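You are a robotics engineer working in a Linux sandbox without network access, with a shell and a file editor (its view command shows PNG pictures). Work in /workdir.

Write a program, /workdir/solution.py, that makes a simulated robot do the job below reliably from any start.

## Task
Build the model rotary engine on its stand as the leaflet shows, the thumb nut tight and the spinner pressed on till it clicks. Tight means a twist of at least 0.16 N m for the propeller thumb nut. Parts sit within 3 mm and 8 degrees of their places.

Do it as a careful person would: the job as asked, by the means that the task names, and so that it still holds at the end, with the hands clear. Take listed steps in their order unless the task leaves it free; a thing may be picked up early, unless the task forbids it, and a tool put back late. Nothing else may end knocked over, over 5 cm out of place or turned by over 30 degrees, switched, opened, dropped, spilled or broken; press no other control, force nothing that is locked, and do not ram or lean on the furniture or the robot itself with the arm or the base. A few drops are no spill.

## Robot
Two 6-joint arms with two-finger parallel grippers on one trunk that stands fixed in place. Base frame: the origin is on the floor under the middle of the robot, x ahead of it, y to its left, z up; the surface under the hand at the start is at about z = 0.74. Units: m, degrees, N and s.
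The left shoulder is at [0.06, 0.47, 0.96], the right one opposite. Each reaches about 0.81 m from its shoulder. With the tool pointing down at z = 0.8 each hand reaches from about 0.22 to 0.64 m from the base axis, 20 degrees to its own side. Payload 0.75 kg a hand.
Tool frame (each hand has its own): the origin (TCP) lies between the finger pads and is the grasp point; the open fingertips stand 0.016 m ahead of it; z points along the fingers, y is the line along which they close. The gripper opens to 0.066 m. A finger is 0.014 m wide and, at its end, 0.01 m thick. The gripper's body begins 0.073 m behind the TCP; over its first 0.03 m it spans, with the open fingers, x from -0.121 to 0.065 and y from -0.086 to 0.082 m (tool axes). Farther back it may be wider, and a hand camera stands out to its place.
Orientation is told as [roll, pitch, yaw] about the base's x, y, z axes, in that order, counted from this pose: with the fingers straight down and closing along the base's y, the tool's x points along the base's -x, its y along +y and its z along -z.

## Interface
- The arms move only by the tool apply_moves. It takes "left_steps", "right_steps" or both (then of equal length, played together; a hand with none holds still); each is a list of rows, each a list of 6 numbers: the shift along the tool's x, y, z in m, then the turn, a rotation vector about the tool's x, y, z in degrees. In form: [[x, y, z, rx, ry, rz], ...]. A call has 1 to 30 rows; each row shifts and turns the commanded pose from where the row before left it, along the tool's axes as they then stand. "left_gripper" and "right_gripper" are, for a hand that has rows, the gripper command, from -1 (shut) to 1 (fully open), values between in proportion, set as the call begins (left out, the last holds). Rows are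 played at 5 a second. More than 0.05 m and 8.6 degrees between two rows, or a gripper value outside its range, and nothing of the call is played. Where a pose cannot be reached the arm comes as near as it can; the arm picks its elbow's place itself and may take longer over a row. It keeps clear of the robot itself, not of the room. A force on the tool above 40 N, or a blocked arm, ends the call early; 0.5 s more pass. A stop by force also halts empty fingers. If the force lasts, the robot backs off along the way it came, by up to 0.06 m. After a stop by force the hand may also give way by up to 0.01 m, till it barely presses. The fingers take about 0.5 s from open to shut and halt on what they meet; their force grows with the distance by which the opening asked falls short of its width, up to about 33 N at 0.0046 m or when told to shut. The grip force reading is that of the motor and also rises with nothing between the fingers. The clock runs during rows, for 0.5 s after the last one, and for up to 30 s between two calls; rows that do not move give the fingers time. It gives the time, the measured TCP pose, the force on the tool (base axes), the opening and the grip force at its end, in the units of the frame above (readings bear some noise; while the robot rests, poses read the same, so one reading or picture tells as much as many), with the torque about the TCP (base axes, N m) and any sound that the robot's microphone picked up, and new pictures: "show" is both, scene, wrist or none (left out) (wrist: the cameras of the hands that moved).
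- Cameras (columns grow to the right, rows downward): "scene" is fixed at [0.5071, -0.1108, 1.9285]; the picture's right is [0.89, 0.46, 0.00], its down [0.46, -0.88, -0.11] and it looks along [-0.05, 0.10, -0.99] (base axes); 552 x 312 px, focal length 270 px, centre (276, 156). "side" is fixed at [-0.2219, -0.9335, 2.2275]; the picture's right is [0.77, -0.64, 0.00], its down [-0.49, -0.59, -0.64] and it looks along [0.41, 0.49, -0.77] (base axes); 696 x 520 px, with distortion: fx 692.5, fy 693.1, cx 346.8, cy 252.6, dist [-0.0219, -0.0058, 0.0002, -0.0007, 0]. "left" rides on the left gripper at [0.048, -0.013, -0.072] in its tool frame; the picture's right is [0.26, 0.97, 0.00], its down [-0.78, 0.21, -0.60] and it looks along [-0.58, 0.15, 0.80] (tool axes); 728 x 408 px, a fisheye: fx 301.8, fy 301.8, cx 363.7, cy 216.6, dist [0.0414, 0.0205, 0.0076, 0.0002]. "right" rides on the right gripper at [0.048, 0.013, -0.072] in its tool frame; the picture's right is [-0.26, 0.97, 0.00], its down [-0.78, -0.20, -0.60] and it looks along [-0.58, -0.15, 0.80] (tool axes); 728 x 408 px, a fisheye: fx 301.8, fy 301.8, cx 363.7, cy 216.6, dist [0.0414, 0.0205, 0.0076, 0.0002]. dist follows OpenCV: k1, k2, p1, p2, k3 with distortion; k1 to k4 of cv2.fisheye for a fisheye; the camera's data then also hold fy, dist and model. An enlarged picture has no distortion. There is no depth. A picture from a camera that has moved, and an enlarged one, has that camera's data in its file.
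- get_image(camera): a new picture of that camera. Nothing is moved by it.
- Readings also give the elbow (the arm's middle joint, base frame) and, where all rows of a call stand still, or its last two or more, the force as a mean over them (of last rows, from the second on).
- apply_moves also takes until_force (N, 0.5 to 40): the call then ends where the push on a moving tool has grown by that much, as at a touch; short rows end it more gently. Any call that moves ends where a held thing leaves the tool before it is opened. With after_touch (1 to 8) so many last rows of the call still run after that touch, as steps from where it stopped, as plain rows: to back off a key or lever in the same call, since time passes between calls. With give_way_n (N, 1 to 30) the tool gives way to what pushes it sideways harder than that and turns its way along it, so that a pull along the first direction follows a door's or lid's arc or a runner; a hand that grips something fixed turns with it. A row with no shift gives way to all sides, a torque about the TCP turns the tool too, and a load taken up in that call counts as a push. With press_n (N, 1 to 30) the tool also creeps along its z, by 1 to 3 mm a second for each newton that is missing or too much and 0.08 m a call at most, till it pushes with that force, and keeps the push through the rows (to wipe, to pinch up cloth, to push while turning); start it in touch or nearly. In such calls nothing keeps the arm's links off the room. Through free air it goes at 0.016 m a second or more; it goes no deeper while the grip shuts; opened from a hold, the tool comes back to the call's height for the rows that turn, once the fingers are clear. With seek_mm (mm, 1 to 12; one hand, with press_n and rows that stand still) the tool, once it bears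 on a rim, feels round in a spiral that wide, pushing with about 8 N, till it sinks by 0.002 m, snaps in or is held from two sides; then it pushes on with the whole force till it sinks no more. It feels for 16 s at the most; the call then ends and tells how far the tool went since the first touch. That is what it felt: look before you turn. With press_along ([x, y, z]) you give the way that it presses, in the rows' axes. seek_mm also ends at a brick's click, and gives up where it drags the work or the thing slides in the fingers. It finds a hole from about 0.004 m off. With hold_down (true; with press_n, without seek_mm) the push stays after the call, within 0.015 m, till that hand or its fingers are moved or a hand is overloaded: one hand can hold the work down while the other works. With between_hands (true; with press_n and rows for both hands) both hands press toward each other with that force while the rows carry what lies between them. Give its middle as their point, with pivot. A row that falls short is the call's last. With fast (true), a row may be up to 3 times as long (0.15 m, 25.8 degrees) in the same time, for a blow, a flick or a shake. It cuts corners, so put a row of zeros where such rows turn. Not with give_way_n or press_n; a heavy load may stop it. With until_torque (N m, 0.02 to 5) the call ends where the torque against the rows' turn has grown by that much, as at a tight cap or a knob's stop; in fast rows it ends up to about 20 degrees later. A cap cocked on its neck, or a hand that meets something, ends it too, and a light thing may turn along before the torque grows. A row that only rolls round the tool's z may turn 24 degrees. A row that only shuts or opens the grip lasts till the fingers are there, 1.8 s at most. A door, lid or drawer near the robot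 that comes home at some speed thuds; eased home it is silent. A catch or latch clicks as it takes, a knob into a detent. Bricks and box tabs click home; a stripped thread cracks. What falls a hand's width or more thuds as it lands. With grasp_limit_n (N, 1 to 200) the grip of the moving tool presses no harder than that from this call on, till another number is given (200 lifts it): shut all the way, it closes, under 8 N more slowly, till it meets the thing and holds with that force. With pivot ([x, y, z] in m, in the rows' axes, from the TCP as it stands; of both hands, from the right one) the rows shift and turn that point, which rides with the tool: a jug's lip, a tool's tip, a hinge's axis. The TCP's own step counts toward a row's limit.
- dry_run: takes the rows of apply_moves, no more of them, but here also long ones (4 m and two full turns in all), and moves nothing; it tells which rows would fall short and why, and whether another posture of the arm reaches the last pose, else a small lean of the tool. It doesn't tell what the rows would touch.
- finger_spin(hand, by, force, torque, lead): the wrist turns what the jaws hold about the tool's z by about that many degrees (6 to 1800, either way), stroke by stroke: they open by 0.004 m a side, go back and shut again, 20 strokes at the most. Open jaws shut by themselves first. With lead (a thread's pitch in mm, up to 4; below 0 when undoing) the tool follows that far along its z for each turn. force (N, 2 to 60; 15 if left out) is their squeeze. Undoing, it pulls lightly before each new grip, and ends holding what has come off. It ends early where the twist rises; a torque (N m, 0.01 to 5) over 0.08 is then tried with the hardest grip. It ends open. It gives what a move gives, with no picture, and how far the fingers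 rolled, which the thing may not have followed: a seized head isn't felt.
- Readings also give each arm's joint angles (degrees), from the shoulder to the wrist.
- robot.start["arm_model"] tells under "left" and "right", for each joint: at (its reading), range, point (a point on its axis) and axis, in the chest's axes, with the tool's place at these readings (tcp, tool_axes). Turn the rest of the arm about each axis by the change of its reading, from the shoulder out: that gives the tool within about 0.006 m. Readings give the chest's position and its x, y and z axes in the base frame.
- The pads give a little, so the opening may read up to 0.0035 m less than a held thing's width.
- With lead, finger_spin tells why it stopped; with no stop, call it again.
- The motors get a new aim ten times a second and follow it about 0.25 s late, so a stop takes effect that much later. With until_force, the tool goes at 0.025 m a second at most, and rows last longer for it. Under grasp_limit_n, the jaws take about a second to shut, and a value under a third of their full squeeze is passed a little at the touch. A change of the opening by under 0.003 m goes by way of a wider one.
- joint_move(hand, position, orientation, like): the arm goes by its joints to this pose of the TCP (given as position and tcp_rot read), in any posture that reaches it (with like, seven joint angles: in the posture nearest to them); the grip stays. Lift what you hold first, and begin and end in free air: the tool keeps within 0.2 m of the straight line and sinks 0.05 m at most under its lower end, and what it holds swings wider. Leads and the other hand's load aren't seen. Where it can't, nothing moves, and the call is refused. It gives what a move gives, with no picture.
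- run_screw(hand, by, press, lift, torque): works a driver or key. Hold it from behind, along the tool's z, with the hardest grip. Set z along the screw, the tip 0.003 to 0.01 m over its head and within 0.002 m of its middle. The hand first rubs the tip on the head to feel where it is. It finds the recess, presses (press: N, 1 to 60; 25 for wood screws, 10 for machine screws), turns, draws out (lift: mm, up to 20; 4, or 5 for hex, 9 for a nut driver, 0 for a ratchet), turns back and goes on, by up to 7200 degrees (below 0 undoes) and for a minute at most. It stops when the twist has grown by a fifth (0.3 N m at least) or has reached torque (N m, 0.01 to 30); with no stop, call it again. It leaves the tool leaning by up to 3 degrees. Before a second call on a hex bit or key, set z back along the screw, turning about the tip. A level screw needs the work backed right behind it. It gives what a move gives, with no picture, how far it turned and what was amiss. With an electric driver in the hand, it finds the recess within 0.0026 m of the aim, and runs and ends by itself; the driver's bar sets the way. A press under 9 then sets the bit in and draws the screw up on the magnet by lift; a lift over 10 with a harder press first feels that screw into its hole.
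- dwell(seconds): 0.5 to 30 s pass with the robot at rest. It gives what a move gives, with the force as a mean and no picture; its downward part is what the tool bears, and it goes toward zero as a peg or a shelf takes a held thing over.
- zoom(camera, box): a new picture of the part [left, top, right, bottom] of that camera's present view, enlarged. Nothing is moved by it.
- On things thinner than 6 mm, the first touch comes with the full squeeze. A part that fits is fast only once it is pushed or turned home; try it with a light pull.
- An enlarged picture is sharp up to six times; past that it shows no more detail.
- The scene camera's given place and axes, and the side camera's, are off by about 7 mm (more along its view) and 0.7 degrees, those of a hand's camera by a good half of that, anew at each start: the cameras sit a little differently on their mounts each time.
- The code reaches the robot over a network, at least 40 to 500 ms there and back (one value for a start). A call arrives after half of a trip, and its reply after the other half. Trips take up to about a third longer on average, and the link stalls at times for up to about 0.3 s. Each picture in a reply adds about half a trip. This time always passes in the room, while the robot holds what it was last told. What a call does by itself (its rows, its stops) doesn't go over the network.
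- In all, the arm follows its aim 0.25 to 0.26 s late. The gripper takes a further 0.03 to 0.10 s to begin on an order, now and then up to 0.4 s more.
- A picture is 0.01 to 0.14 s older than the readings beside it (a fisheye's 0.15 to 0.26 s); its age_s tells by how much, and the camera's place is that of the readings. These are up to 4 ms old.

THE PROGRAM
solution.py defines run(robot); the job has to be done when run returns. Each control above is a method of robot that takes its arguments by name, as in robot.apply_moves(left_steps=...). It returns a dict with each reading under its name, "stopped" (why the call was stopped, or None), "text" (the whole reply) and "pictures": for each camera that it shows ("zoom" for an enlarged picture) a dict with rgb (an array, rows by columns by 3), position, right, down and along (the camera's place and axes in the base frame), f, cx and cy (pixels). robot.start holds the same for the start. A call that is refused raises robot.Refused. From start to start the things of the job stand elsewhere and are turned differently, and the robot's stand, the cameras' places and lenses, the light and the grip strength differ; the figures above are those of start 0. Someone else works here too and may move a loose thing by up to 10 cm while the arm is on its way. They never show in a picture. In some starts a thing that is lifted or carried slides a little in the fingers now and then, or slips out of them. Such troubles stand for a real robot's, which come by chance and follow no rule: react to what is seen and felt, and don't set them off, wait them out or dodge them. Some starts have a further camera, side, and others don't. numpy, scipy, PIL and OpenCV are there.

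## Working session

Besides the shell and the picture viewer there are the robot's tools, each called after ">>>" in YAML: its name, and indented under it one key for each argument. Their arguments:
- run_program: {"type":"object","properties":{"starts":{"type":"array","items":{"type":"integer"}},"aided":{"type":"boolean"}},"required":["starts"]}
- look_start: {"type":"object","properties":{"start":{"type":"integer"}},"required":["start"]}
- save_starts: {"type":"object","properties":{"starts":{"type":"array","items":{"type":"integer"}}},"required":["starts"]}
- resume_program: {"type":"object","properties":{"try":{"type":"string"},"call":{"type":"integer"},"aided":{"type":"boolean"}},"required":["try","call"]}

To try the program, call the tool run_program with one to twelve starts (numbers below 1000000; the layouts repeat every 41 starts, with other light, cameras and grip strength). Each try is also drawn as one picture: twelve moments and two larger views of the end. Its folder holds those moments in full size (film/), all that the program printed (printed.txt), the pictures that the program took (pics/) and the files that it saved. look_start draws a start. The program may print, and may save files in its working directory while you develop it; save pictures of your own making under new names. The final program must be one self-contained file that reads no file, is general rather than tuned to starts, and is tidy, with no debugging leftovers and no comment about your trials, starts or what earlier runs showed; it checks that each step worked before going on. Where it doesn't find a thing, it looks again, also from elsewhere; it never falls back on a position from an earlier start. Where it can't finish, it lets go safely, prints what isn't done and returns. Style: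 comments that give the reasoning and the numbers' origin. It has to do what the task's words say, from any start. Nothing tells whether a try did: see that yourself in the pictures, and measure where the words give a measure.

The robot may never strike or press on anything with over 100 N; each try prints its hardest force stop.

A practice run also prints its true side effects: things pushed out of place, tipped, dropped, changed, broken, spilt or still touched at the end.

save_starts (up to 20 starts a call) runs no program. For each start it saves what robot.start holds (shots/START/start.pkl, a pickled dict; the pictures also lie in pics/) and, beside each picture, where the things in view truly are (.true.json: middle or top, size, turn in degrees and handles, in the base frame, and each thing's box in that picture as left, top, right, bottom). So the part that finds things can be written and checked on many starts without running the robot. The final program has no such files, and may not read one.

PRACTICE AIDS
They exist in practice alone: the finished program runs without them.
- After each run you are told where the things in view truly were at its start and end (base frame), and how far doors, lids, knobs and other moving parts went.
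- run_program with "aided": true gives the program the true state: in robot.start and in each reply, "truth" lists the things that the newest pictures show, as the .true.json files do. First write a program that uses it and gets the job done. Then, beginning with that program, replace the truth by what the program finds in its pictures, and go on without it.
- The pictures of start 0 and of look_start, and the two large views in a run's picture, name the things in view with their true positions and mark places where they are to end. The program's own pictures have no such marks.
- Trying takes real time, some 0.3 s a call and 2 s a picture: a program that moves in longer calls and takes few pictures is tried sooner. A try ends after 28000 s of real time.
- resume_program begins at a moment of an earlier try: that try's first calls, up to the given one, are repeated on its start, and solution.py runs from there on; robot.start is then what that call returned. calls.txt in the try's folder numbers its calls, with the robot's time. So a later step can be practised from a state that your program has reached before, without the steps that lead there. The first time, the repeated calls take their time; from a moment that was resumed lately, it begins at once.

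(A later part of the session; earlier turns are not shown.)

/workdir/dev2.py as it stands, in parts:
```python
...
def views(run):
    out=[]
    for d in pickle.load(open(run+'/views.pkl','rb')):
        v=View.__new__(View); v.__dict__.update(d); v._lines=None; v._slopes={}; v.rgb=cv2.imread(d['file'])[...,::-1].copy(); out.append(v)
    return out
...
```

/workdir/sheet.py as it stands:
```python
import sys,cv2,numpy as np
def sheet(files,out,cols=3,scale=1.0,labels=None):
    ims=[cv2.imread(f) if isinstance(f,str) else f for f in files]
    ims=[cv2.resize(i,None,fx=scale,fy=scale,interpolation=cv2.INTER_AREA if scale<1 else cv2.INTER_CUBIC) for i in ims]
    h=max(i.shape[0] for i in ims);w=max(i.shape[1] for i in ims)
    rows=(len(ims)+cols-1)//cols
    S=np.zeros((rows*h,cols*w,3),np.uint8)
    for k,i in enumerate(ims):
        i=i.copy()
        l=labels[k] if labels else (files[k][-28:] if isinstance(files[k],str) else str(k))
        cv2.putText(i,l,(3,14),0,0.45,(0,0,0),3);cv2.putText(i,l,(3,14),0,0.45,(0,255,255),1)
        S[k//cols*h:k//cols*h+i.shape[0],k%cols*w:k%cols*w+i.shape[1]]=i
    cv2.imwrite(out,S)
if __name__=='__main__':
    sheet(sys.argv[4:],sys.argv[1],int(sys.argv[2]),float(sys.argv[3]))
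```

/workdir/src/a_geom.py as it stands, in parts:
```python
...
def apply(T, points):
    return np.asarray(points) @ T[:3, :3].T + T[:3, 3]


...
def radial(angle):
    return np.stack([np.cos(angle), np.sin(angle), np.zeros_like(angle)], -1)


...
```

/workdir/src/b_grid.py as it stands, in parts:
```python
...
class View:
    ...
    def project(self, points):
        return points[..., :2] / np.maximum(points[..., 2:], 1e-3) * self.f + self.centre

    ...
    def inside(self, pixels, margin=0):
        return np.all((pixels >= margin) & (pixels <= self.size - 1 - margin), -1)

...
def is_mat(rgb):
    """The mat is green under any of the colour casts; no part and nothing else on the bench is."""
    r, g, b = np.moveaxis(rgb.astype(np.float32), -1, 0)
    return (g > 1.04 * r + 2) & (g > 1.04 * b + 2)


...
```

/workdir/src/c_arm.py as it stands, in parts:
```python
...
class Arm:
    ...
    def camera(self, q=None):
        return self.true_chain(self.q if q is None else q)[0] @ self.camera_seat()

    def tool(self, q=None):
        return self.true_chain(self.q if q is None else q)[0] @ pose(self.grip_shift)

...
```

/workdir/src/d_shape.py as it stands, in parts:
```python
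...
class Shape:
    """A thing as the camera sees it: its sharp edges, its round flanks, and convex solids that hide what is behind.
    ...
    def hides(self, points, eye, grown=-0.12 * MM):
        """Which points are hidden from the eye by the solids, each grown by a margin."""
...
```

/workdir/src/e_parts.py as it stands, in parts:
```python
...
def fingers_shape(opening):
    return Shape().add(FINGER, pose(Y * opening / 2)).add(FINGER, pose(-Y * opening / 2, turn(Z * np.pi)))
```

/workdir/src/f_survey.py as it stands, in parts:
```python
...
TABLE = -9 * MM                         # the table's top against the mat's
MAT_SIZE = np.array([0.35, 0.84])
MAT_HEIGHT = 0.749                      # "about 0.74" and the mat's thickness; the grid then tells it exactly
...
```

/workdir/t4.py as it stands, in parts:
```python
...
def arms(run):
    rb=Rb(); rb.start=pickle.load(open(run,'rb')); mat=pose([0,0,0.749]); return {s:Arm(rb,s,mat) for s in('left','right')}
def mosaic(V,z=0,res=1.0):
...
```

>>> run_program:
  starts: [0,2,4,5,11,13,14,17,22,31,37,39]
  aided: true

```text
start 0: the program ran to its end; ended at 80 s after 53 calls; force stops 0; side effects: none; picture: runs/015_start0/film.png
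truly, at the start (base frame, m): mounting ring middle [0.612, 0.283, 0.755], turned -115.0 degrees; intake pipe ring middle [0.572, 0.431, 0.757], turned 117.0 degrees; crankcase middle [0.469, -0.242, 0.759], turned -31.0 degrees; finned cylinder middle [0.501, 0.292, 0.763], turned -153.0 degrees; finned cylinder middle [0.421, 0.149, 0.763], turned -177.0 degrees; finned cylinder middle [0.321, 0.322, 0.763], turned 128.0 degrees; finned cylinder middle [0.534, 0.226, 0.763], turned 93.0 degrees; finned cylinder middle [0.598, 0.108, 0.763], turned 78.0 degrees; finned cylinder middle [0.598, 0.032, 0.763], turned -89.0 degrees; finned cylinder middle [0.403, 0.419, 0.763], turned -7.0 degrees; finned cylinder middle [0.303, 0.194, 0.763], turned 7.0 degrees; finned cylinder middle [0.504, 0.158, 0.763], turned -66.0 degrees; crankcase cover middle [0.466, -0.094, 0.754], turned 168.0 degrees; push rod ring middle [0.65, -0.318, 0.756], turned 156.0 degrees; propeller boss middle [0.411, -0.42, 0.75], turned -43.0 degrees; wooden propeller middle [0.342, 0.025, 0.765], turned -90.0 degrees
truly, at the end (base frame, m): mounting ring middle [0.612, 0.283, 0.755], turned -115.0 degrees; intake pipe ring middle [0.572, 0.431, 0.757], turned 117.0 degrees; crankcase middle [0.469, -0.242, 0.759], turned -31.0 degrees; finned cylinder middle [0.501, 0.292, 0.763], turned -153.0 degrees; finned cylinder middle [0.421, 0.149, 0.763], turned -177.0 degrees; finned cylinder middle [0.321, 0.322, 0.763], turned 128.0 degrees; finned cylinder middle [0.534, 0.226, 0.763], turned 93.0 degrees; finned cylinder middle [0.598, 0.108, 0.763], turned 78.0 degrees; finned cylinder middle [0.598, 0.032, 0.763], turned -89.0 degrees; finned cylinder middle [0.403, 0.419, 0.763],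 turned -7.0 degrees; finned cylinder middle [0.303, 0.194, 0.763], turned 7.0 degrees; finned cylinder middle [0.504, 0.158, 0.763], turned -66.0 degrees; crankcase cover middle [0.466, -0.094, 0.754], turned 168.0 degrees; push rod ring middle [0.65, -0.318, 0.756], turned 156.0 degrees; propeller boss middle [0.411, -0.42, 0.75], turned -43.0 degrees; wooden propeller middle [0.342, 0.025, 0.765], turned -90.0 degrees

start 2: the program ran to its end; ended at 90 s after 60 calls; force stops 0; side effects: none; picture: runs/015_start2/film.png
truly, at the start (base frame, m): mounting ring middle [0.563, 0.152, 0.755], turned -23.0 degrees; intake pipe ring middle [0.636, 0.364, 0.757], turned 67.0 degrees; crankcase middle [0.585, -0.149, 0.759], turned -90.0 degrees; finned cylinder middle [0.288, 0.486, 0.749], turned 37.0 degrees; finned cylinder middle [0.297, 0.304, 0.763], turned -64.0 degrees; finned cylinder middle [0.298, -0.087, 0.763], turned -107.0 degrees; finned cylinder middle [0.475, 0.26, 0.763], turned 102.0 degrees; finned cylinder middle [0.393, 0.225, 0.763], turned 11.0 degrees; finned cylinder middle [0.452, 0.187, 0.763], turned 84.0 degrees; finned cylinder middle [0.455, 0.466, 0.76], turned -134.0 degrees; finned cylinder middle [0.493, 0.331, 0.763], turned -10.0 degrees; finned cylinder middle [0.391, 0.406, 0.763], turned -80.0 degrees; crankcase cover middle [0.416, -0.096, 0.754], turned -103.0 degrees; push rod ring middle [0.602, -0.363, 0.756], turned -26.0 degrees; propeller boss middle [0.488, -0.188, 0.754], turned -141.0 degrees; wooden propeller middle [0.388, 0.052, 0.757], turned 96.0 degrees
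truly, at the end (base frame, m): mounting ring middle [0.563, 0.152, 0.755], turned -23.0 degrees; intake pipe ring middle [0.636, 0.364, 0.757], turned 67.0 degrees; crankcase middle [0.585, -0.149, 0.759], turned -90.0 degrees; finned cylinder middle [0.288, 0.486, 0.749], turned 37.0 degrees; finned cylinder middle [0.297, 0.304, 0.763], turned -64.0 degrees; finned cylinder middle [0.298, -0.087, 0.763], turned -107.0 degrees; finned cylinder middle [0.475, 0.26, 0.763], turned 102.0 degrees; finned cylinder middle [0.393, 0.225, 0.763], turned 11.0 degrees; finned cylinder middle [0.452, 0.187, 0.763], turned 84.0 degrees; finned cylinder middle [0.455, 0.466, 0.76], turned -134.0 degrees; finned cylinder middle [0.493, 0.331, 0.763], turned -10.0 degrees; finned cylinder middle [0.391, 0.406, 0.763], turned -80.0 degrees; crankcase cover middle [0.416, -0.096, 0.754], turned -103.0 degrees; push rod ring middle [0.602, -0.363, 0.756], turned -26.0 degrees; propeller boss middle [0.488, -0.188, 0.754], turned -141.0 degrees; wooden propeller middle [0.388, 0.052, 0.757], turned 96.0 degrees

start 4: the program ran to its end; ended at 94 s after 77 calls; force stops 0; side effects: none; picture: runs/015_start4/film.png
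truly, at the start (base frame, m): mounting ring middle [0.439, 0.454, 0.755], turned 132.0 degrees; intake pipe ring middle [0.653, 0.446, 0.757], turned 103.0 degrees; crankcase middle [0.585, -0.049, 0.759], turned -90.0 degrees; finned cylinder middle [0.382, 0.383, 0.763], turned -175.0 degrees; finned cylinder middle [0.326, 0.264, 0.763], turned -177.0 degrees; finned cylinder middle [0.373, 0.11, 0.763], turned 93.0 degrees; finned cylinder middle [0.44, 0.582, 0.754], turned 1.0 degrees; finned cylinder middle [0.46, 0.242, 0.763], turned -69.0 degrees; finned cylinder middle [0.308, 0.376, 0.763], turned -144.0 degrees; finned cylinder middle [0.333, 0.527, 0.763], turned -99.0 degrees; finned cylinder middle [0.454, 0.341, 0.763], turned 18.0 degrees; finned cylinder middle [0.511, 0.572, 0.76], turned 95.0 degrees; crankcase cover middle [0.485, -0.054, 0.754], turned -90.0 degrees; push rod ring middle [0.582, -0.292, 0.756], turned -122.0 degrees; propeller boss middle [0.333, -0.171, 0.754], turned 87.0 degrees; wooden propeller middle [0.394, -0.091, 0.756], turned -89.0 degrees
truly, at the end (base frame, m): mounting ring middle [0.439, 0.454, 0.755], turned 132.0 degrees; intake pipe ring middle [0.653, 0.446, 0.757], turned 103.0 degrees; crankcase middle [0.585, -0.049, 0.759], turned -90.0 degrees; finned cylinder middle [0.382, 0.383, 0.763], turned -175.0 degrees; finned cylinder middle [0.326, 0.264, 0.763], turned -177.0 degrees; finned cylinder middle [0.373, 0.11, 0.763], turned 93.0 degrees; finned cylinder middle [0.44, 0.582, 0.754], turned 1.0 degrees; finned cylinder middle [0.46, 0.242, 0.763], turned -69.0 degrees; finned cylinder middle [0.308, 0.376, 0.763], turned -144.0 degrees; finned cylinder middle [0.333, 0.527, 0.763], turned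 -99.0 degrees; finned cylinder middle [0.454, 0.341, 0.763], turned 18.0 degrees; finned cylinder middle [0.511, 0.572, 0.76], turned 95.0 degrees; crankcase cover middle [0.485, -0.054, 0.754], turned -90.0 degrees; push rod ring middle [0.582, -0.292, 0.756], turned -122.0 degrees; propeller boss middle [0.333, -0.171, 0.754], turned 87.0 degrees; wooden propeller middle [0.394, -0.091, 0.756], turned -89.0 degrees

start 5: the program ran to its end; ended at 98 s after 80 calls; force stops 0; side effects: none; picture: runs/015_start5/film.png
truly, at the start (base frame, m): mounting ring middle [0.599, 0.153, 0.755], turned -55.0 degrees; intake pipe ring middle [0.667, 0.294, 0.757], turned 106.0 degrees; crankcase middle [0.636, -0.156, 0.759], turned -151.0 degrees; finned cylinder middle [0.389, 0.443, 0.749], turned -22.0 degrees; finned cylinder middle [0.397, 0.26, 0.763], turned 37.0 degrees; finned cylinder middle [0.456, -0.133, 0.763], turned 156.0 degrees; finned cylinder middle [0.571, 0.427, 0.754], turned -179.0 degrees; finned cylinder middle [0.367, 0.345, 0.763], turned 60.0 degrees; finned cylinder middle [0.5, 0.398, 0.763], turned 147.0 degrees; finned cylinder middle [0.602, 0.086, 0.763], turned 12.0 degrees; finned cylinder middle [0.453, 0.107, 0.763], turned -14.0 degrees; finned cylinder middle [0.368, 0.109, 0.763], turned 99.0 degrees; crankcase cover middle [0.413, -0.217, 0.754], turned -43.0 degrees; push rod ring middle [0.658, -0.427, 0.756], turned -178.0 degrees; propeller boss middle [0.521, -0.243, 0.754], turned -165.0 degrees; wooden propeller middle [0.376, -0.216, 0.764], turned -89.0 degrees
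truly, at the end (base frame, m): mounting ring middle [0.599, 0.153, 0.755], turned -55.0 degrees; intake pipe ring middle [0.667, 0.294, 0.757], turned 106.0 degrees; crankcase middle [0.636, -0.156, 0.759], turned -151.0 degrees; finned cylinder middle [0.389, 0.443, 0.749], turned -22.0 degrees; finned cylinder middle [0.397, 0.26, 0.763], turned 37.0 degrees; finned cylinder middle [0.456, -0.133, 0.763], turned 156.0 degrees; finned cylinder middle [0.571, 0.427, 0.754], turned -179.0 degrees; finned cylinder middle [0.367, 0.345, 0.763], turned 60.0 degrees; finned cylinder middle [0.5, 0.398, 0.763], turned 147.0 degrees; finned cylinder middle [0.602, 0.086, 0.763], turned 12.0 degrees; finned cylinder middle [0.453, 0.107, 0.763], turned -14.0 degrees; finned cylinder middle [0.368, 0.109, 0.763], turned 99.0 degrees; crankcase cover middle [0.413, -0.217, 0.754], turned -43.0 degrees; push rod ring middle [0.658, -0.427, 0.756], turned -178.0 degrees; propeller boss middle [0.521, -0.243, 0.754], turned -165.0 degrees; wooden propeller middle [0.376, -0.216, 0.764], turned -89.0 degrees

start 11: the program ran to its end; ended at 104 s after 73 calls; force stops 0; side effects: none; picture: runs/015_start11/film.png
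truly, at the start (base frame, m): mounting ring middle [0.395, 0.38, 0.755], turned -170.0 degrees; intake pipe ring middle [0.645, 0.518, 0.757], turned 50.0 degrees; crankcase middle [0.536, -0.031, 0.759], turned 28.0 degrees; finned cylinder middle [0.487, 0.513, 0.763], turned -131.0 degrees; finned cylinder middle [0.426, 0.458, 0.763], turned 57.0 degrees; finned cylinder middle [0.377, 0.54, 0.763], turned 96.0 degrees; finned cylinder middle [0.46, 0.64, 0.749], turned -159.0 degrees; finned cylinder middle [0.266, 0.46, 0.75], turned 91.0 degrees; finned cylinder middle [0.354, 0.46, 0.763], turned -78.0 degrees; finned cylinder middle [0.334, 0.637, 0.754], turned 149.0 degrees; finned cylinder middle [0.388, 0.276, 0.763], turned -123.0 degrees; finned cylinder middle [0.299, 0.147, 0.763], turned 81.0 degrees; crankcase cover middle [0.334, -0.204, 0.754], turned 101.0 degrees; push rod ring middle [0.555, -0.199, 0.756], turned -91.0 degrees; propeller boss middle [0.368, -0.037, 0.754], turned 51.0 degrees; wooden propeller middle [0.38, 0.093, 0.756], turned 101.0 degrees
truly, at the end (base frame, m): mounting ring middle [0.395, 0.38, 0.755], turned -170.0 degrees; intake pipe ring middle [0.645, 0.518, 0.757], turned 50.0 degrees; crankcase middle [0.536, -0.031, 0.759], turned 28.0 degrees; finned cylinder middle [0.487, 0.513, 0.763], turned -131.0 degrees; finned cylinder middle [0.426, 0.458, 0.763], turned 57.0 degrees; finned cylinder middle [0.377, 0.54, 0.763], turned 96.0 degrees; finned cylinder middle [0.46, 0.64, 0.749], turned -159.0 degrees; finned cylinder middle [0.266, 0.46, 0.75], turned 91.0 degrees; finned cylinder middle [0.354, 0.46, 0.763], turned -78.0 degrees; finned cylinder middle [0.334, 0.637, 0.754], turned 149.0 degrees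; finned cylinder middle [0.388, 0.276, 0.763], turned -123.0 degrees; finned cylinder middle [0.299, 0.147, 0.763], turned 81.0 degrees; crankcase cover middle [0.334, -0.204, 0.754], turned 101.0 degrees; push rod ring middle [0.555, -0.199, 0.756], turned -91.0 degrees; propeller boss middle [0.368, -0.037, 0.754], turned 51.0 degrees; wooden propeller middle [0.38, 0.093, 0.756], turned 101.0 degrees

start 13: the program ran to its end; ended at 92 s after 74 calls; force stops 0; side effects: none; picture: runs/015_start13/film.png
truly, at the start (base frame, m): mounting ring middle [0.65, 0.135, 0.755], turned -103.0 degrees; intake pipe ring middle [0.695, 0.361, 0.757], turned -177.0 degrees; crankcase middle [0.633, -0.231, 0.759], turned 30.0 degrees; finned cylinder middle [0.528, 0.344, 0.763], turned -81.0 degrees; finned cylinder middle [0.398, 0.316, 0.763], turned 167.0 degrees; finned cylinder middle [0.497, 0.414, 0.763], turned -37.0 degrees; finned cylinder middle [0.59, 0.487, 0.75], turned -29.0 degrees; finned cylinder middle [0.447, 0.156, 0.763], turned 68.0 degrees; finned cylinder middle [0.417, 0.247, 0.763], turned 134.0 degrees; finned cylinder middle [0.565, 0.185, 0.763], turned -59.0 degrees; finned cylinder middle [0.345, 0.4, 0.763], turned -97.0 degrees; finned cylinder middle [0.394, 0.488, 0.753], turned 98.0 degrees; crankcase cover middle [0.6, -0.097, 0.754], turned 17.0 degrees; push rod ring middle [0.631, -0.382, 0.756], turned 98.0 degrees; propeller boss middle [0.506, -0.208, 0.754], turned 96.0 degrees; wooden propeller middle [0.424, -0.036, 0.756], turned 79.0 degrees
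truly, at the end (base frame, m): mounting ring middle [0.65, 0.135, 0.755], turned -103.0 degrees; intake pipe ring middle [0.695, 0.361, 0.757], turned -177.0 degrees; crankcase middle [0.633, -0.231, 0.759], turned 30.0 degrees; finned cylinder middle [0.528, 0.344, 0.763], turned -81.0 degrees; finned cylinder middle [0.398, 0.316, 0.763], turned 167.0 degrees; finned cylinder middle [0.497, 0.414, 0.763], turned -37.0 degrees; finned cylinder middle [0.59, 0.487, 0.75], turned -29.0 degrees; finned cylinder middle [0.447, 0.156, 0.763], turned 68.0 degrees; finned cylinder middle [0.417, 0.247, 0.763], turned 134.0 degrees; finned cylinder middle [0.565, 0.185, 0.763], turned -59.0 degrees; finned cylinder middle [0.345, 0.4, 0.763], turned -97.0 degrees; finned cylinder middle [0.394, 0.488, 0.753], turned 98.0 degrees; crankcase cover middle [0.6, -0.097, 0.754], turned 17.0 degrees; push rod ring middle [0.631, -0.382, 0.756], turned 98.0 degrees; propeller boss middle [0.506, -0.208, 0.754], turned 96.0 degrees; wooden propeller middle [0.424, -0.036, 0.756], turned 79.0 degrees

start 14: the program ran to its end; ended at 102 s after 73 calls; force stops 0; side effects: none; picture: runs/015_start14/film.png
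truly, at the start (base frame, m): mounting ring middle [0.557, 0.143, 0.755], turned -85.0 degrees; intake pipe ring middle [0.616, 0.387, 0.757], turned -80.0 degrees; crankcase middle [0.585, -0.149, 0.759], turned -90.0 degrees; finned cylinder middle [0.409, 0.154, 0.763], turned 155.0 degrees; finned cylinder middle [0.452, 0.488, 0.753], turned -40.0 degrees; finned cylinder middle [0.526, 0.228, 0.763], turned 115.0 degrees; finned cylinder middle [0.311, 0.316, 0.763], turned 118.0 degrees; finned cylinder middle [0.479, 0.363, 0.763], turned 22.0 degrees; finned cylinder middle [0.602, 0.215, 0.763], turned -27.0 degrees; finned cylinder middle [0.312, 0.487, 0.754], turned -146.0 degrees; finned cylinder middle [0.329, 0.414, 0.763], turned -75.0 degrees; finned cylinder middle [0.476, 0.219, 0.763], turned -91.0 degrees; crankcase cover middle [0.486, -0.102, 0.754], turned 165.0 degrees; push rod ring middle [0.594, -0.333, 0.756], turned 166.0 degrees; propeller boss middle [0.42, -0.413, 0.751], turned 130.0 degrees; wooden propeller middle [0.342, 0.025, 0.765], turned -90.0 degrees
truly, at the end (base frame, m): mounting ring middle [0.557, 0.143, 0.755], turned -85.0 degrees; intake pipe ring middle [0.616, 0.387, 0.757], turned -80.0 degrees; crankcase middle [0.585, -0.149, 0.759], turned -90.0 degrees; finned cylinder middle [0.409, 0.154, 0.763], turned 155.0 degrees; finned cylinder middle [0.452, 0.488, 0.753], turned -40.0 degrees; finned cylinder middle [0.526, 0.228, 0.763], turned 115.0 degrees; finned cylinder middle [0.311, 0.316, 0.763], turned 118.0 degrees; finned cylinder middle [0.479, 0.363, 0.763], turned 22.0 degrees; finned cylinder middle [0.602, 0.215, 0.763], turned -27.0 degrees; finned cylinder middle [0.312, 0.487, 0.754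], turned -146.0 degrees; finned cylinder middle [0.329, 0.414, 0.763], turned -75.0 degrees; finned cylinder middle [0.476, 0.219, 0.763], turned -91.0 degrees; crankcase cover middle [0.486, -0.102, 0.754], turned 165.0 degrees; push rod ring middle [0.594, -0.333, 0.756], turned 166.0 degrees; propeller boss middle [0.42, -0.413, 0.751], turned 130.0 degrees; wooden propeller middle [0.342, 0.025, 0.765], turned -90.0 degrees

start 17: the program ran to its end; ended at 91 s after 65 calls; force stops 0; side effects: none; picture: runs/015_start17/film.png
truly, at the start (base frame, m): mounting ring middle [0.585, 0.16, 0.755], turned 89.0 degrees; intake pipe ring middle [0.698, 0.276, 0.757], turned -2.0 degrees; crankcase middle [0.459, -0.463, 0.757], turned 54.0 degrees; finned cylinder middle [0.443, 0.112, 0.763], turned -159.0 degrees; finned cylinder middle [0.543, 0.228, 0.763], turned -34.0 degrees; finned cylinder middle [0.442, -0.108, 0.763], turned 72.0 degrees; finned cylinder middle [0.356, 0.09, 0.763], turned -162.0 degrees; finned cylinder middle [0.515, 0.111, 0.763], turned -53.0 degrees; finned cylinder middle [0.419, 0.362, 0.763], turned 91.0 degrees; finned cylinder middle [0.569, 0.329, 0.763], turned -93.0 degrees; finned cylinder middle [0.478, 0.401, 0.763], turned 98.0 degrees; finned cylinder middle [0.414, 0.285, 0.763], turned -148.0 degrees; crankcase cover middle [0.608, -0.158, 0.754], turned 147.0 degrees; push rod ring middle [0.656, -0.369, 0.756], turned -147.0 degrees; propeller boss middle [0.499, -0.179, 0.754], turned 13.0 degrees; wooden propeller middle [0.369, -0.092, 0.756], turned -81.0 degrees
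truly, at the end (base frame, m): mounting ring middle [0.585, 0.16, 0.755], turned 89.0 degrees; intake pipe ring middle [0.698, 0.276, 0.757], turned -2.0 degrees; crankcase middle [0.459, -0.463, 0.757], turned 54.0 degrees; finned cylinder middle [0.443, 0.112, 0.763], turned -159.0 degrees; finned cylinder middle [0.543, 0.228, 0.763], turned -34.0 degrees; finned cylinder middle [0.442, -0.108, 0.763], turned 72.0 degrees; finned cylinder middle [0.356, 0.09, 0.763], turned -162.0 degrees; finned cylinder middle [0.515, 0.111, 0.763], turned -53.0 degrees; finned cylinder middle [0.419, 0.362, 0.763], turned 91.0 degrees; finned cylinder middle [0.569, 0.329, 0.763], turned -93.0 degrees; finned cylinder middle [0.478, 0.401, 0.763], turned 98.0 degrees; finned cylinder middle [0.414, 0.285, 0.763], turned -148.0 degrees; crankcase cover middle [0.608, -0.158, 0.754], turned 147.0 degrees; push rod ring middle [0.656, -0.369, 0.756], turned -147.0 degrees; propeller boss middle [0.499, -0.179, 0.754], turned 13.0 degrees; wooden propeller middle [0.369, -0.092, 0.756], turned -81.0 degrees

start 22: the program ran to its end; ended at 96 s after 80 calls; force stops 0; side effects: none; picture: runs/015_start22/film.png
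truly, at the start (base frame, m): mounting ring middle [0.572, 0.105, 0.755], turned 171.0 degrees; intake pipe ring middle [0.697, 0.334, 0.757], turned -26.0 degrees; crankcase middle [0.635, -0.199, 0.759], turned -90.0 degrees; finned cylinder middle [0.545, 0.397, 0.763], turned -7.0 degrees; finned cylinder middle [0.367, 0.398, 0.763], turned 105.0 degrees; finned cylinder middle [0.376, 0.299, 0.763], turned -176.0 degrees; finned cylinder middle [0.443, 0.416, 0.76], turned -105.0 degrees; finned cylinder middle [0.566, 0.179, 0.763], turned -26.0 degrees; finned cylinder middle [0.51, 0.231, 0.763], turned -6.0 degrees; finned cylinder middle [0.497, 0.333, 0.763], turned 104.0 degrees; finned cylinder middle [0.672, 0.133, 0.763], turned 79.0 degrees; finned cylinder middle [0.344, 0.087, 0.763], turned -94.0 degrees; crankcase cover middle [0.535, -0.204, 0.754], turned -90.0 degrees; push rod ring middle [0.682, -0.352, 0.756], turned 80.0 degrees; propeller boss middle [0.452, -0.147, 0.754], turned -16.0 degrees; wooden propeller middle [0.417, -0.025, 0.76], turned -99.0 degrees
truly, at the end (base frame, m): mounting ring middle [0.572, 0.105, 0.755], turned 171.0 degrees; intake pipe ring middle [0.697, 0.334, 0.757], turned -26.0 degrees; crankcase middle [0.635, -0.199, 0.759], turned -90.0 degrees; finned cylinder middle [0.545, 0.397, 0.763], turned -7.0 degrees; finned cylinder middle [0.367, 0.398, 0.763], turned 105.0 degrees; finned cylinder middle [0.376, 0.299, 0.763], turned -176.0 degrees; finned cylinder middle [0.443, 0.416, 0.76], turned -105.0 degrees; finned cylinder middle [0.566, 0.179, 0.763], turned -26.0 degrees; finned cylinder middle [0.51, 0.231, 0.763], turned -6.0 degrees; finned cylinder middle [0.497, 0.333, 0.763], turned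 104.0 degrees; finned cylinder middle [0.672, 0.133, 0.763], turned 79.0 degrees; finned cylinder middle [0.344, 0.087, 0.763], turned -94.0 degrees; crankcase cover middle [0.535, -0.204, 0.754], turned -90.0 degrees; push rod ring middle [0.682, -0.352, 0.756], turned 80.0 degrees; propeller boss middle [0.452, -0.147, 0.754], turned -16.0 degrees; wooden propeller middle [0.417, -0.025, 0.76], turned -99.0 degrees

start 31: the program ran to its end; ended at 105 s after 82 calls; force stops 0; side effects: none; picture: runs/015_start31/film.png
truly, at the start (base frame, m): mounting ring middle [0.663, 0.154, 0.755], turned 91.0 degrees; intake pipe ring middle [0.624, 0.459, 0.757], turned 11.0 degrees; crankcase middle [0.635, -0.099, 0.759], turned -90.0 degrees; finned cylinder middle [0.386, 0.4, 0.763], turned -64.0 degrees; finned cylinder middle [0.56, 0.284, 0.763], turned 94.0 degrees; finned cylinder middle [0.386, 0.484, 0.763], turned -12.0 degrees; finned cylinder middle [0.423, 0.294, 0.763], turned -118.0 degrees; finned cylinder middle [0.554, 0.211, 0.763], turned 161.0 degrees; finned cylinder middle [0.471, 0.196, 0.763], turned -152.0 degrees; finned cylinder middle [0.508, 0.425, 0.763], turned -76.0 degrees; finned cylinder middle [0.489, 0.53, 0.754], turned 40.0 degrees; finned cylinder middle [0.357, 0.301, 0.763], turned -46.0 degrees; crankcase cover middle [0.367, -0.244, 0.754], turned -177.0 degrees; push rod ring middle [0.605, -0.257, 0.756], turned -90.0 degrees; propeller boss middle [0.443, -0.362, 0.752], turned 178.0 degrees; wooden propeller middle [0.364, 0.028, 0.756], turned 95.0 degrees
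truly, at the end (base frame, m): mounting ring middle [0.663, 0.154, 0.755], turned 91.0 degrees; intake pipe ring middle [0.624, 0.459, 0.757], turned 11.0 degrees; crankcase middle [0.635, -0.099, 0.759], turned -90.0 degrees; finned cylinder middle [0.386, 0.4, 0.763], turned -64.0 degrees; finned cylinder middle [0.56, 0.284, 0.763], turned 94.0 degrees; finned cylinder middle [0.386, 0.484, 0.763], turned -12.0 degrees; finned cylinder middle [0.423, 0.294, 0.763], turned -118.0 degrees; finned cylinder middle [0.554, 0.211, 0.763], turned 161.0 degrees; finned cylinder middle [0.471, 0.196, 0.763], turned -152.0 degrees; finned cylinder middle [0.508, 0.425, 0.763], turned -76.0 degrees; finned cylinder middle [0.489, 0.53, 0.754], turned 40.0 degrees; finned cylinder middle [0.357, 0.301, 0.763], turned -46.0 degrees; crankcase cover middle [0.367, -0.244, 0.754], turned -177.0 degrees; push rod ring middle [0.605, -0.257, 0.756], turned -90.0 degrees; propeller boss middle [0.443, -0.362, 0.752], turned 178.0 degrees; wooden propeller middle [0.364, 0.028, 0.756], turned 95.0 degrees

start 37: the program ran to its end; ended at 84 s after 63 calls; force stops 0; side effects: none; picture: runs/015_start37/film.png
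truly, at the start (base frame, m): mounting ring middle [0.572, 0.075, 0.755], turned 174.0 degrees; intake pipe ring middle [0.508, 0.398, 0.757], turned -90.0 degrees; crankcase middle [0.587, -0.197, 0.759], turned 132.0 degrees; finned cylinder middle [0.258, 0.452, 0.763], turned -30.0 degrees; finned cylinder middle [0.272, 0.383, 0.763], turned 103.0 degrees; finned cylinder middle [0.311, 0.258, 0.763], turned 171.0 degrees; finned cylinder middle [0.327, 0.492, 0.763], turned -81.0 degrees; finned cylinder middle [0.455, 0.521, 0.759], turned -109.0 degrees; finned cylinder middle [0.45, 0.238, 0.763], turned 44.0 degrees; finned cylinder middle [0.398, 0.531, 0.758], turned -70.0 degrees; finned cylinder middle [0.332, 0.343, 0.763], turned -140.0 degrees; finned cylinder middle [0.392, 0.238, 0.763], turned -101.0 degrees; crankcase cover middle [0.481, -0.199, 0.754], turned 159.0 degrees; push rod ring middle [0.527, -0.343, 0.756], turned -178.0 degrees; propeller boss middle [0.4, -0.031, 0.754], turned -19.0 degrees; wooden propeller middle [0.292, 0.075, 0.765], turned -90.0 degrees
truly, at the end (base frame, m): mounting ring middle [0.572, 0.075, 0.755], turned 174.0 degrees; intake pipe ring middle [0.508, 0.398, 0.757], turned -90.0 degrees; crankcase middle [0.587, -0.197, 0.759], turned 132.0 degrees; finned cylinder middle [0.258, 0.452, 0.763], turned -30.0 degrees; finned cylinder middle [0.272, 0.383, 0.763], turned 103.0 degrees; finned cylinder middle [0.311, 0.258, 0.763], turned 171.0 degrees; finned cylinder middle [0.327, 0.492, 0.763], turned -81.0 degrees; finned cylinder middle [0.455, 0.521, 0.759], turned -109.0 degrees; finned cylinder middle [0.45, 0.238, 0.763], turned 44.0 degrees; finned cylinder middle [0.398, 0.531, 0.758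], turned -70.0 degrees; finned cylinder middle [0.332, 0.343, 0.763], turned -140.0 degrees; finned cylinder middle [0.392, 0.238, 0.763], turned -101.0 degrees; crankcase cover middle [0.481, -0.199, 0.754], turned 159.0 degrees; push rod ring middle [0.527, -0.343, 0.756], turned -178.0 degrees; propeller boss middle [0.4, -0.031, 0.754], turned -19.0 degrees; wooden propeller middle [0.292, 0.075, 0.765], turned -90.0 degrees

start 39: the program ran to its end; ended at 97 s after 68 calls; force stops 0; side effects: none; picture: runs/015_start39/film.png
truly, at the start (base frame, m): mounting ring middle [0.378, 0.022, 0.755], turned -101.0 degrees; intake pipe ring middle [0.64, 0.357, 0.757], turned 98.0 degrees; crankcase middle [0.584, -0.097, 0.759], turned -178.0 degrees; finned cylinder middle [0.318, 0.415, 0.763], turned 88.0 degrees; finned cylinder middle [0.325, 0.322, 0.763], turned -90.0 degrees; finned cylinder middle [0.447, 0.151, 0.763], turned 45.0 degrees; finned cylinder middle [0.38, 0.414, 0.763], turned -90.0 degrees; finned cylinder middle [0.38, 0.322, 0.763], turned -90.0 degrees; finned cylinder middle [0.329, 0.215, 0.763], turned 175.0 degrees; finned cylinder middle [0.584, 0.23, 0.763], turned -78.0 degrees; finned cylinder middle [0.514, 0.483, 0.75], turned -174.0 degrees; finned cylinder middle [0.414, 0.253, 0.763], turned 50.0 degrees; crankcase cover middle [0.433, -0.116, 0.754], turned 111.0 degrees; push rod ring middle [0.575, -0.363, 0.756], turned -5.0 degrees; propeller boss middle [0.364, -0.401, 0.754], turned -115.0 degrees; wooden propeller middle [0.417, -0.217, 0.764], turned -89.0 degrees
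truly, at the end (base frame, m): mounting ring middle [0.378, 0.022, 0.755], turned -101.0 degrees; intake pipe ring middle [0.64, 0.357, 0.757], turned 98.0 degrees; crankcase middle [0.584, -0.097, 0.759], turned -178.0 degrees; finned cylinder middle [0.318, 0.415, 0.763], turned 88.0 degrees; finned cylinder middle [0.325, 0.322, 0.763], turned -90.0 degrees; finned cylinder middle [0.447, 0.151, 0.763], turned 45.0 degrees; finned cylinder middle [0.38, 0.414, 0.763], turned -90.0 degrees; finned cylinder middle [0.38, 0.322, 0.763], turned -90.0 degrees; finned cylinder middle [0.329, 0.215, 0.763], turned 175.0 degrees; finned cylinder middle [0.584, 0.23, 0.763], turned -78.0 degrees; finned cylinder middle [0.514, 0.483, 0.75], turned -174.0 degrees; finned cylinder middle [0.414, 0.253, 0.763], turned 50.0 degrees; crankcase cover middle [0.433, -0.116, 0.754], turned 111.0 degrees; push rod ring middle [0.575, -0.363, 0.756], turned -5.0 degrees; propeller boss middle [0.364, -0.401, 0.754], turned -115.0 degrees; wooden propeller middle [0.417, -0.217, 0.764], turned -89.0 degrees
```

```bash
cd /workdir
cat > data.py <<'EOF'
from dev2 import *
from f_survey import *
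from t4 import arms,mosaic
from sheet import sheet
import glob
S15=[0,2,4,5,11,13,14,17,22,31,37,39]
def load(s,run='015'):
    r='/workdir/runs/%s_start%d'%(run,s); A=arms(r+'/start.pkl'); cal=pickle.load(open(r+'/cal.pkl','rb')); V=views(r)
    for k,a in A.items(): a.errors,a.sightings=cal[k]; a.calibrated=True
    for v in V: v.pose=A[v.side].camera(v.q); v.tool=A[v.side].tool(v.q)
    return A,V
def truth(s):
    T={}
    for f in glob.glob('/workdir/shots/%d/pics/*.true.json'%(s%41)):
        for t in json.load(open(f))['things']: T[(t['name'],tuple(t['centre']))]=t
    return list(T.values())
EOF
for s in 0 2 4 5 11 13 14 17 22 31 37 39; do echo $s $(grep -c False runs/015_start$s/log.txt) $(grep -v -e True -e False runs/015_start$s/log.txt | tr '\n' ' '); done; python3 -c "
from data import *
ims=[]
for s in (5,11,17,39):
    A,V=load(s); m=V[0].mid; y=int(740-m[1]*1000); x=int(780-m[0]*1000); ims.append(mosaic([v for v in V if v.tag=='survey'],0)[max(0,x-250):x+250,max(0,y-520):y+500])
sheet(ims,'v/a.png',2,1)"
```

```text
0 0 [0.47 0. 0. ] [ 4.3 -1.69] [0.4 0.33 0.23 0.03 0.08 0.02] [ 4.09 -3.11] [0.25 0.25 0.16 0.03 0.02 0.03]
2 0 [0.47 0.03 0. ] [-9.51 0.08] [0.21 0.18 0.26 0.04 0.03 0.09] [-4.33 -4.9 ] [0.33 0.18 0.23 0.04 0.04 0.02]
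4 0 [0.46 0.13 0. ] [-8.21 -1.24] [0.33 0.35 0.28 0.04 0.07 0.09] [ 9.54 -8.24] [0.41 0.27 0.3 0.09 0.08 0.08]
5 0 [ 0.53 -0.03 0. ] [-8.86 6.25] [0.32 0.24 0.26 0.05 0.05 0.05] [6.89 5.52] [0.17 0.2 0.12 0.02 0.06 0.05]
11 0 [0.47 0.18 0. ] [ 0.15 -9.95] [0.3 0.33 0.33 0.02 0.02 0.02] [-9.75 4.53] [0.63 0.53 0.26 0.04 0.03 0.05]
13 0 [0.52 0.02 0. ] [ 7.96 -2.6 ] [0.5 0.37 0.25 0.07 0.1 0.02] [-6.96 -6.97] [0.31 0.14 0.11 0.04 0.04 0.03]
14 0 [0.47 0.03 0. ] [ 3.8 -5.4] [0.23 0.35 0.17 0.04 0.02 0.02] [ 3.61 -4.8 ] [0.25 0.24 0.36 0.04 0.05 0.03]
17 0 [ 0.53 -0.03 0. ] [6.9 7.24] [0.42 0.24 0.08 0.04 0.05 0.04] [1.12 6.19] [0.17 0.26 0.18 0.04 0.06 0.03]
22 0 [ 0.52 -0.04 0. ] [-5.39 7.06] [0.14 0.27 0.22 0.02 0.03 0.01] [0.39 3.86] [0.52 0.26 0.12 0.05 0.01 0.04]
31 0 [0.53 0.08 0. ] [5.24 3.12] [0.16 0.22 0.25 0.05 0.01 0.03] [4.07 2.51] [0.49 0.26 0.3 0.05 0.03 0.05]
37 0 [0.42 0.07 0. ] [-2.91 0.57] [0.32 0.21 0.44 0.07 0.05 0.19] [ 5.88 -0.98] [0.17 0.26 0.35 0.05 0.04 0.03]
39 0 [0.46 0.02 0. ] [ 5.27 -4.48] [0.2 0.19 0.3 0.04 0.06 0.04] [ 0.47 -5.46] [0.13 0.28 0.23 0.03 0.03 0.02]
```

View /workdir/v/a.png

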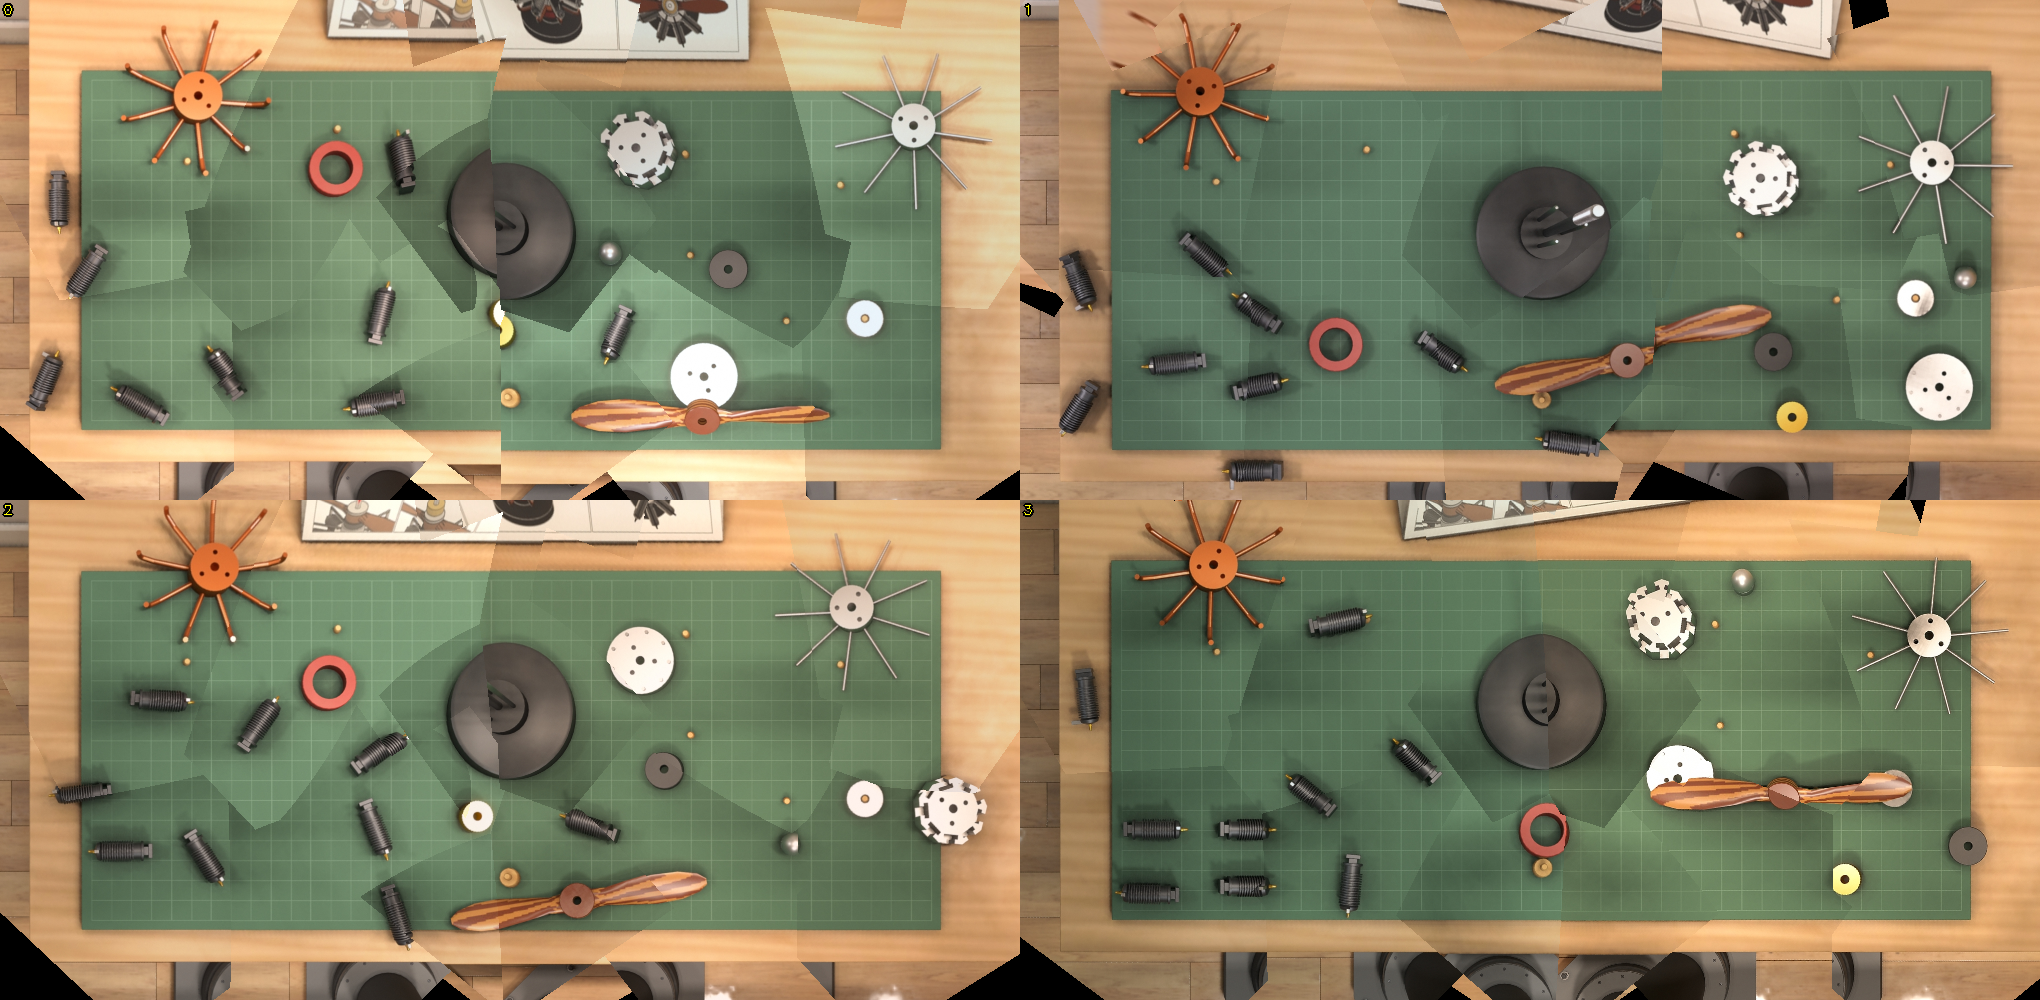

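```bash
cd /workdir && sed -i 's/MAT_SIZE = np.array(\[0.35, 0.84\])/MAT_SIZE = np.array([0.36, 0.86])/' src/f_survey.py && cat > t5.py <<'EOF'
from data import *
import collections
D=collections.defaultdict(list)
for s in S15:
    A,V=load(s); Tt=truth(s)
    for v in V:
        if v.tag!='survey': continue
        ph=A[v.side].errors[6:8]; sm=v.rgb[::4,::4].reshape(-1,3); mat=np.median(sm[is_mat(sm)],0); D['mat'].append(np.r_[np.log(mat[[0,2]]/mat[1]),np.log(mat[1]/128)])
        hand=Shape().add(fingers_shape(0.066),inv(v.pose)@v.tool)
        items=[(t['name'],np.r_[np.array(t['centre'][:2])+ph,t['foot_top_z'][1]-0.749],{'mou':21,'int':18,'cra':19,'fin':4,'pus':10,'pro':11,'woo':11}[t['name'][:3]]) for t in Tt if t['tilt']<2]
        items+=[('table',v.mid+[dx,dy,-0.009],3) for dx,dy in((-.2,.1),(-.2,-.2),(0,.465),(0.05,-.48),(.22,-.3))]
        for n,p,r in items:
            if n[:3]=='fin': p=p-Z*0.01
            P=apply(inv(v.pose),p+r*MM*radial(np.arange(24)*15*DEG)); px=v.project(P)
            if v.inside(px,2).all() and not hand.hides(P,np.zeros(3),3*MM).any():
                c=np.median(v.rgb[np.int32(px[:,1]),np.int32(px[:,0])],0)+4; c=c/(mat+4); D[n].append(np.r_[np.log(c[[0,2]]/c[1]),np.log(c[1])])
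for n,d in D.items(): print(n,len(d),*np.percentile(d,[0,5,50,95,100],axis=0).T)
EOF
python3 t5.py
```

```text
mat 144 [-0.33 -0.3  -0.25 -0.18 -0.16] [-0.33 -0.3  -0.24 -0.2  -0.17] [-0.27 -0.16  0.    0.19  0.25]
crankcase 38 [0.2  0.23 0.28 0.32 0.32] [0.16 0.16 0.2  0.24 0.26] [0.37 0.42 0.58 0.73 0.74]
table 127 [-0.01  0.27  0.46  0.5   0.51] [-0.16 -0.12 -0.07  0.09  0.19] [-1.39 -0.05  0.34  0.44  0.62]
finned cylinder 259 [0.04 0.12 0.27 0.31 0.46] [-0.06  0.08  0.21  0.25  0.28] [-1.38 -1.08 -0.58 -0.18  0.33]
crankcase cover 36 [0.18 0.19 0.25 0.31 0.32] [0.16 0.17 0.21 0.26 0.3 ] [0.41 0.44 0.57 0.7  0.78]
wooden propeller 21 [0.1  0.19 0.57 0.73 0.78] [-0.08 -0.04  0.03  0.09  0.11] [-0.55 -0.47 -0.2   0.11  0.14]
mounting ring 41 [0.03 0.09 0.96 1.12 1.22] [0.01 0.01 0.09 0.13 0.17] [-1.16 -0.52 -0.31 -0.11  0.08]
intake pipe ring 25 [0.2  0.65 0.84 0.92 0.93] [-0.48 -0.47 -0.36 -0.15  0.18] [-0.42 -0.38 -0.13  0.2   0.49]
propeller boss 27 [0.2  0.22 0.29 0.31 0.32] [0.12 0.14 0.17 0.19 0.19] [-0.59 -0.41 -0.26 -0.03  0.06]
push rod ring 24 [0.2  0.22 0.31 0.33 0.33] [0.15 0.15 0.18 0.23 0.23] [0.09 0.11 0.4  0.65 0.71]
```

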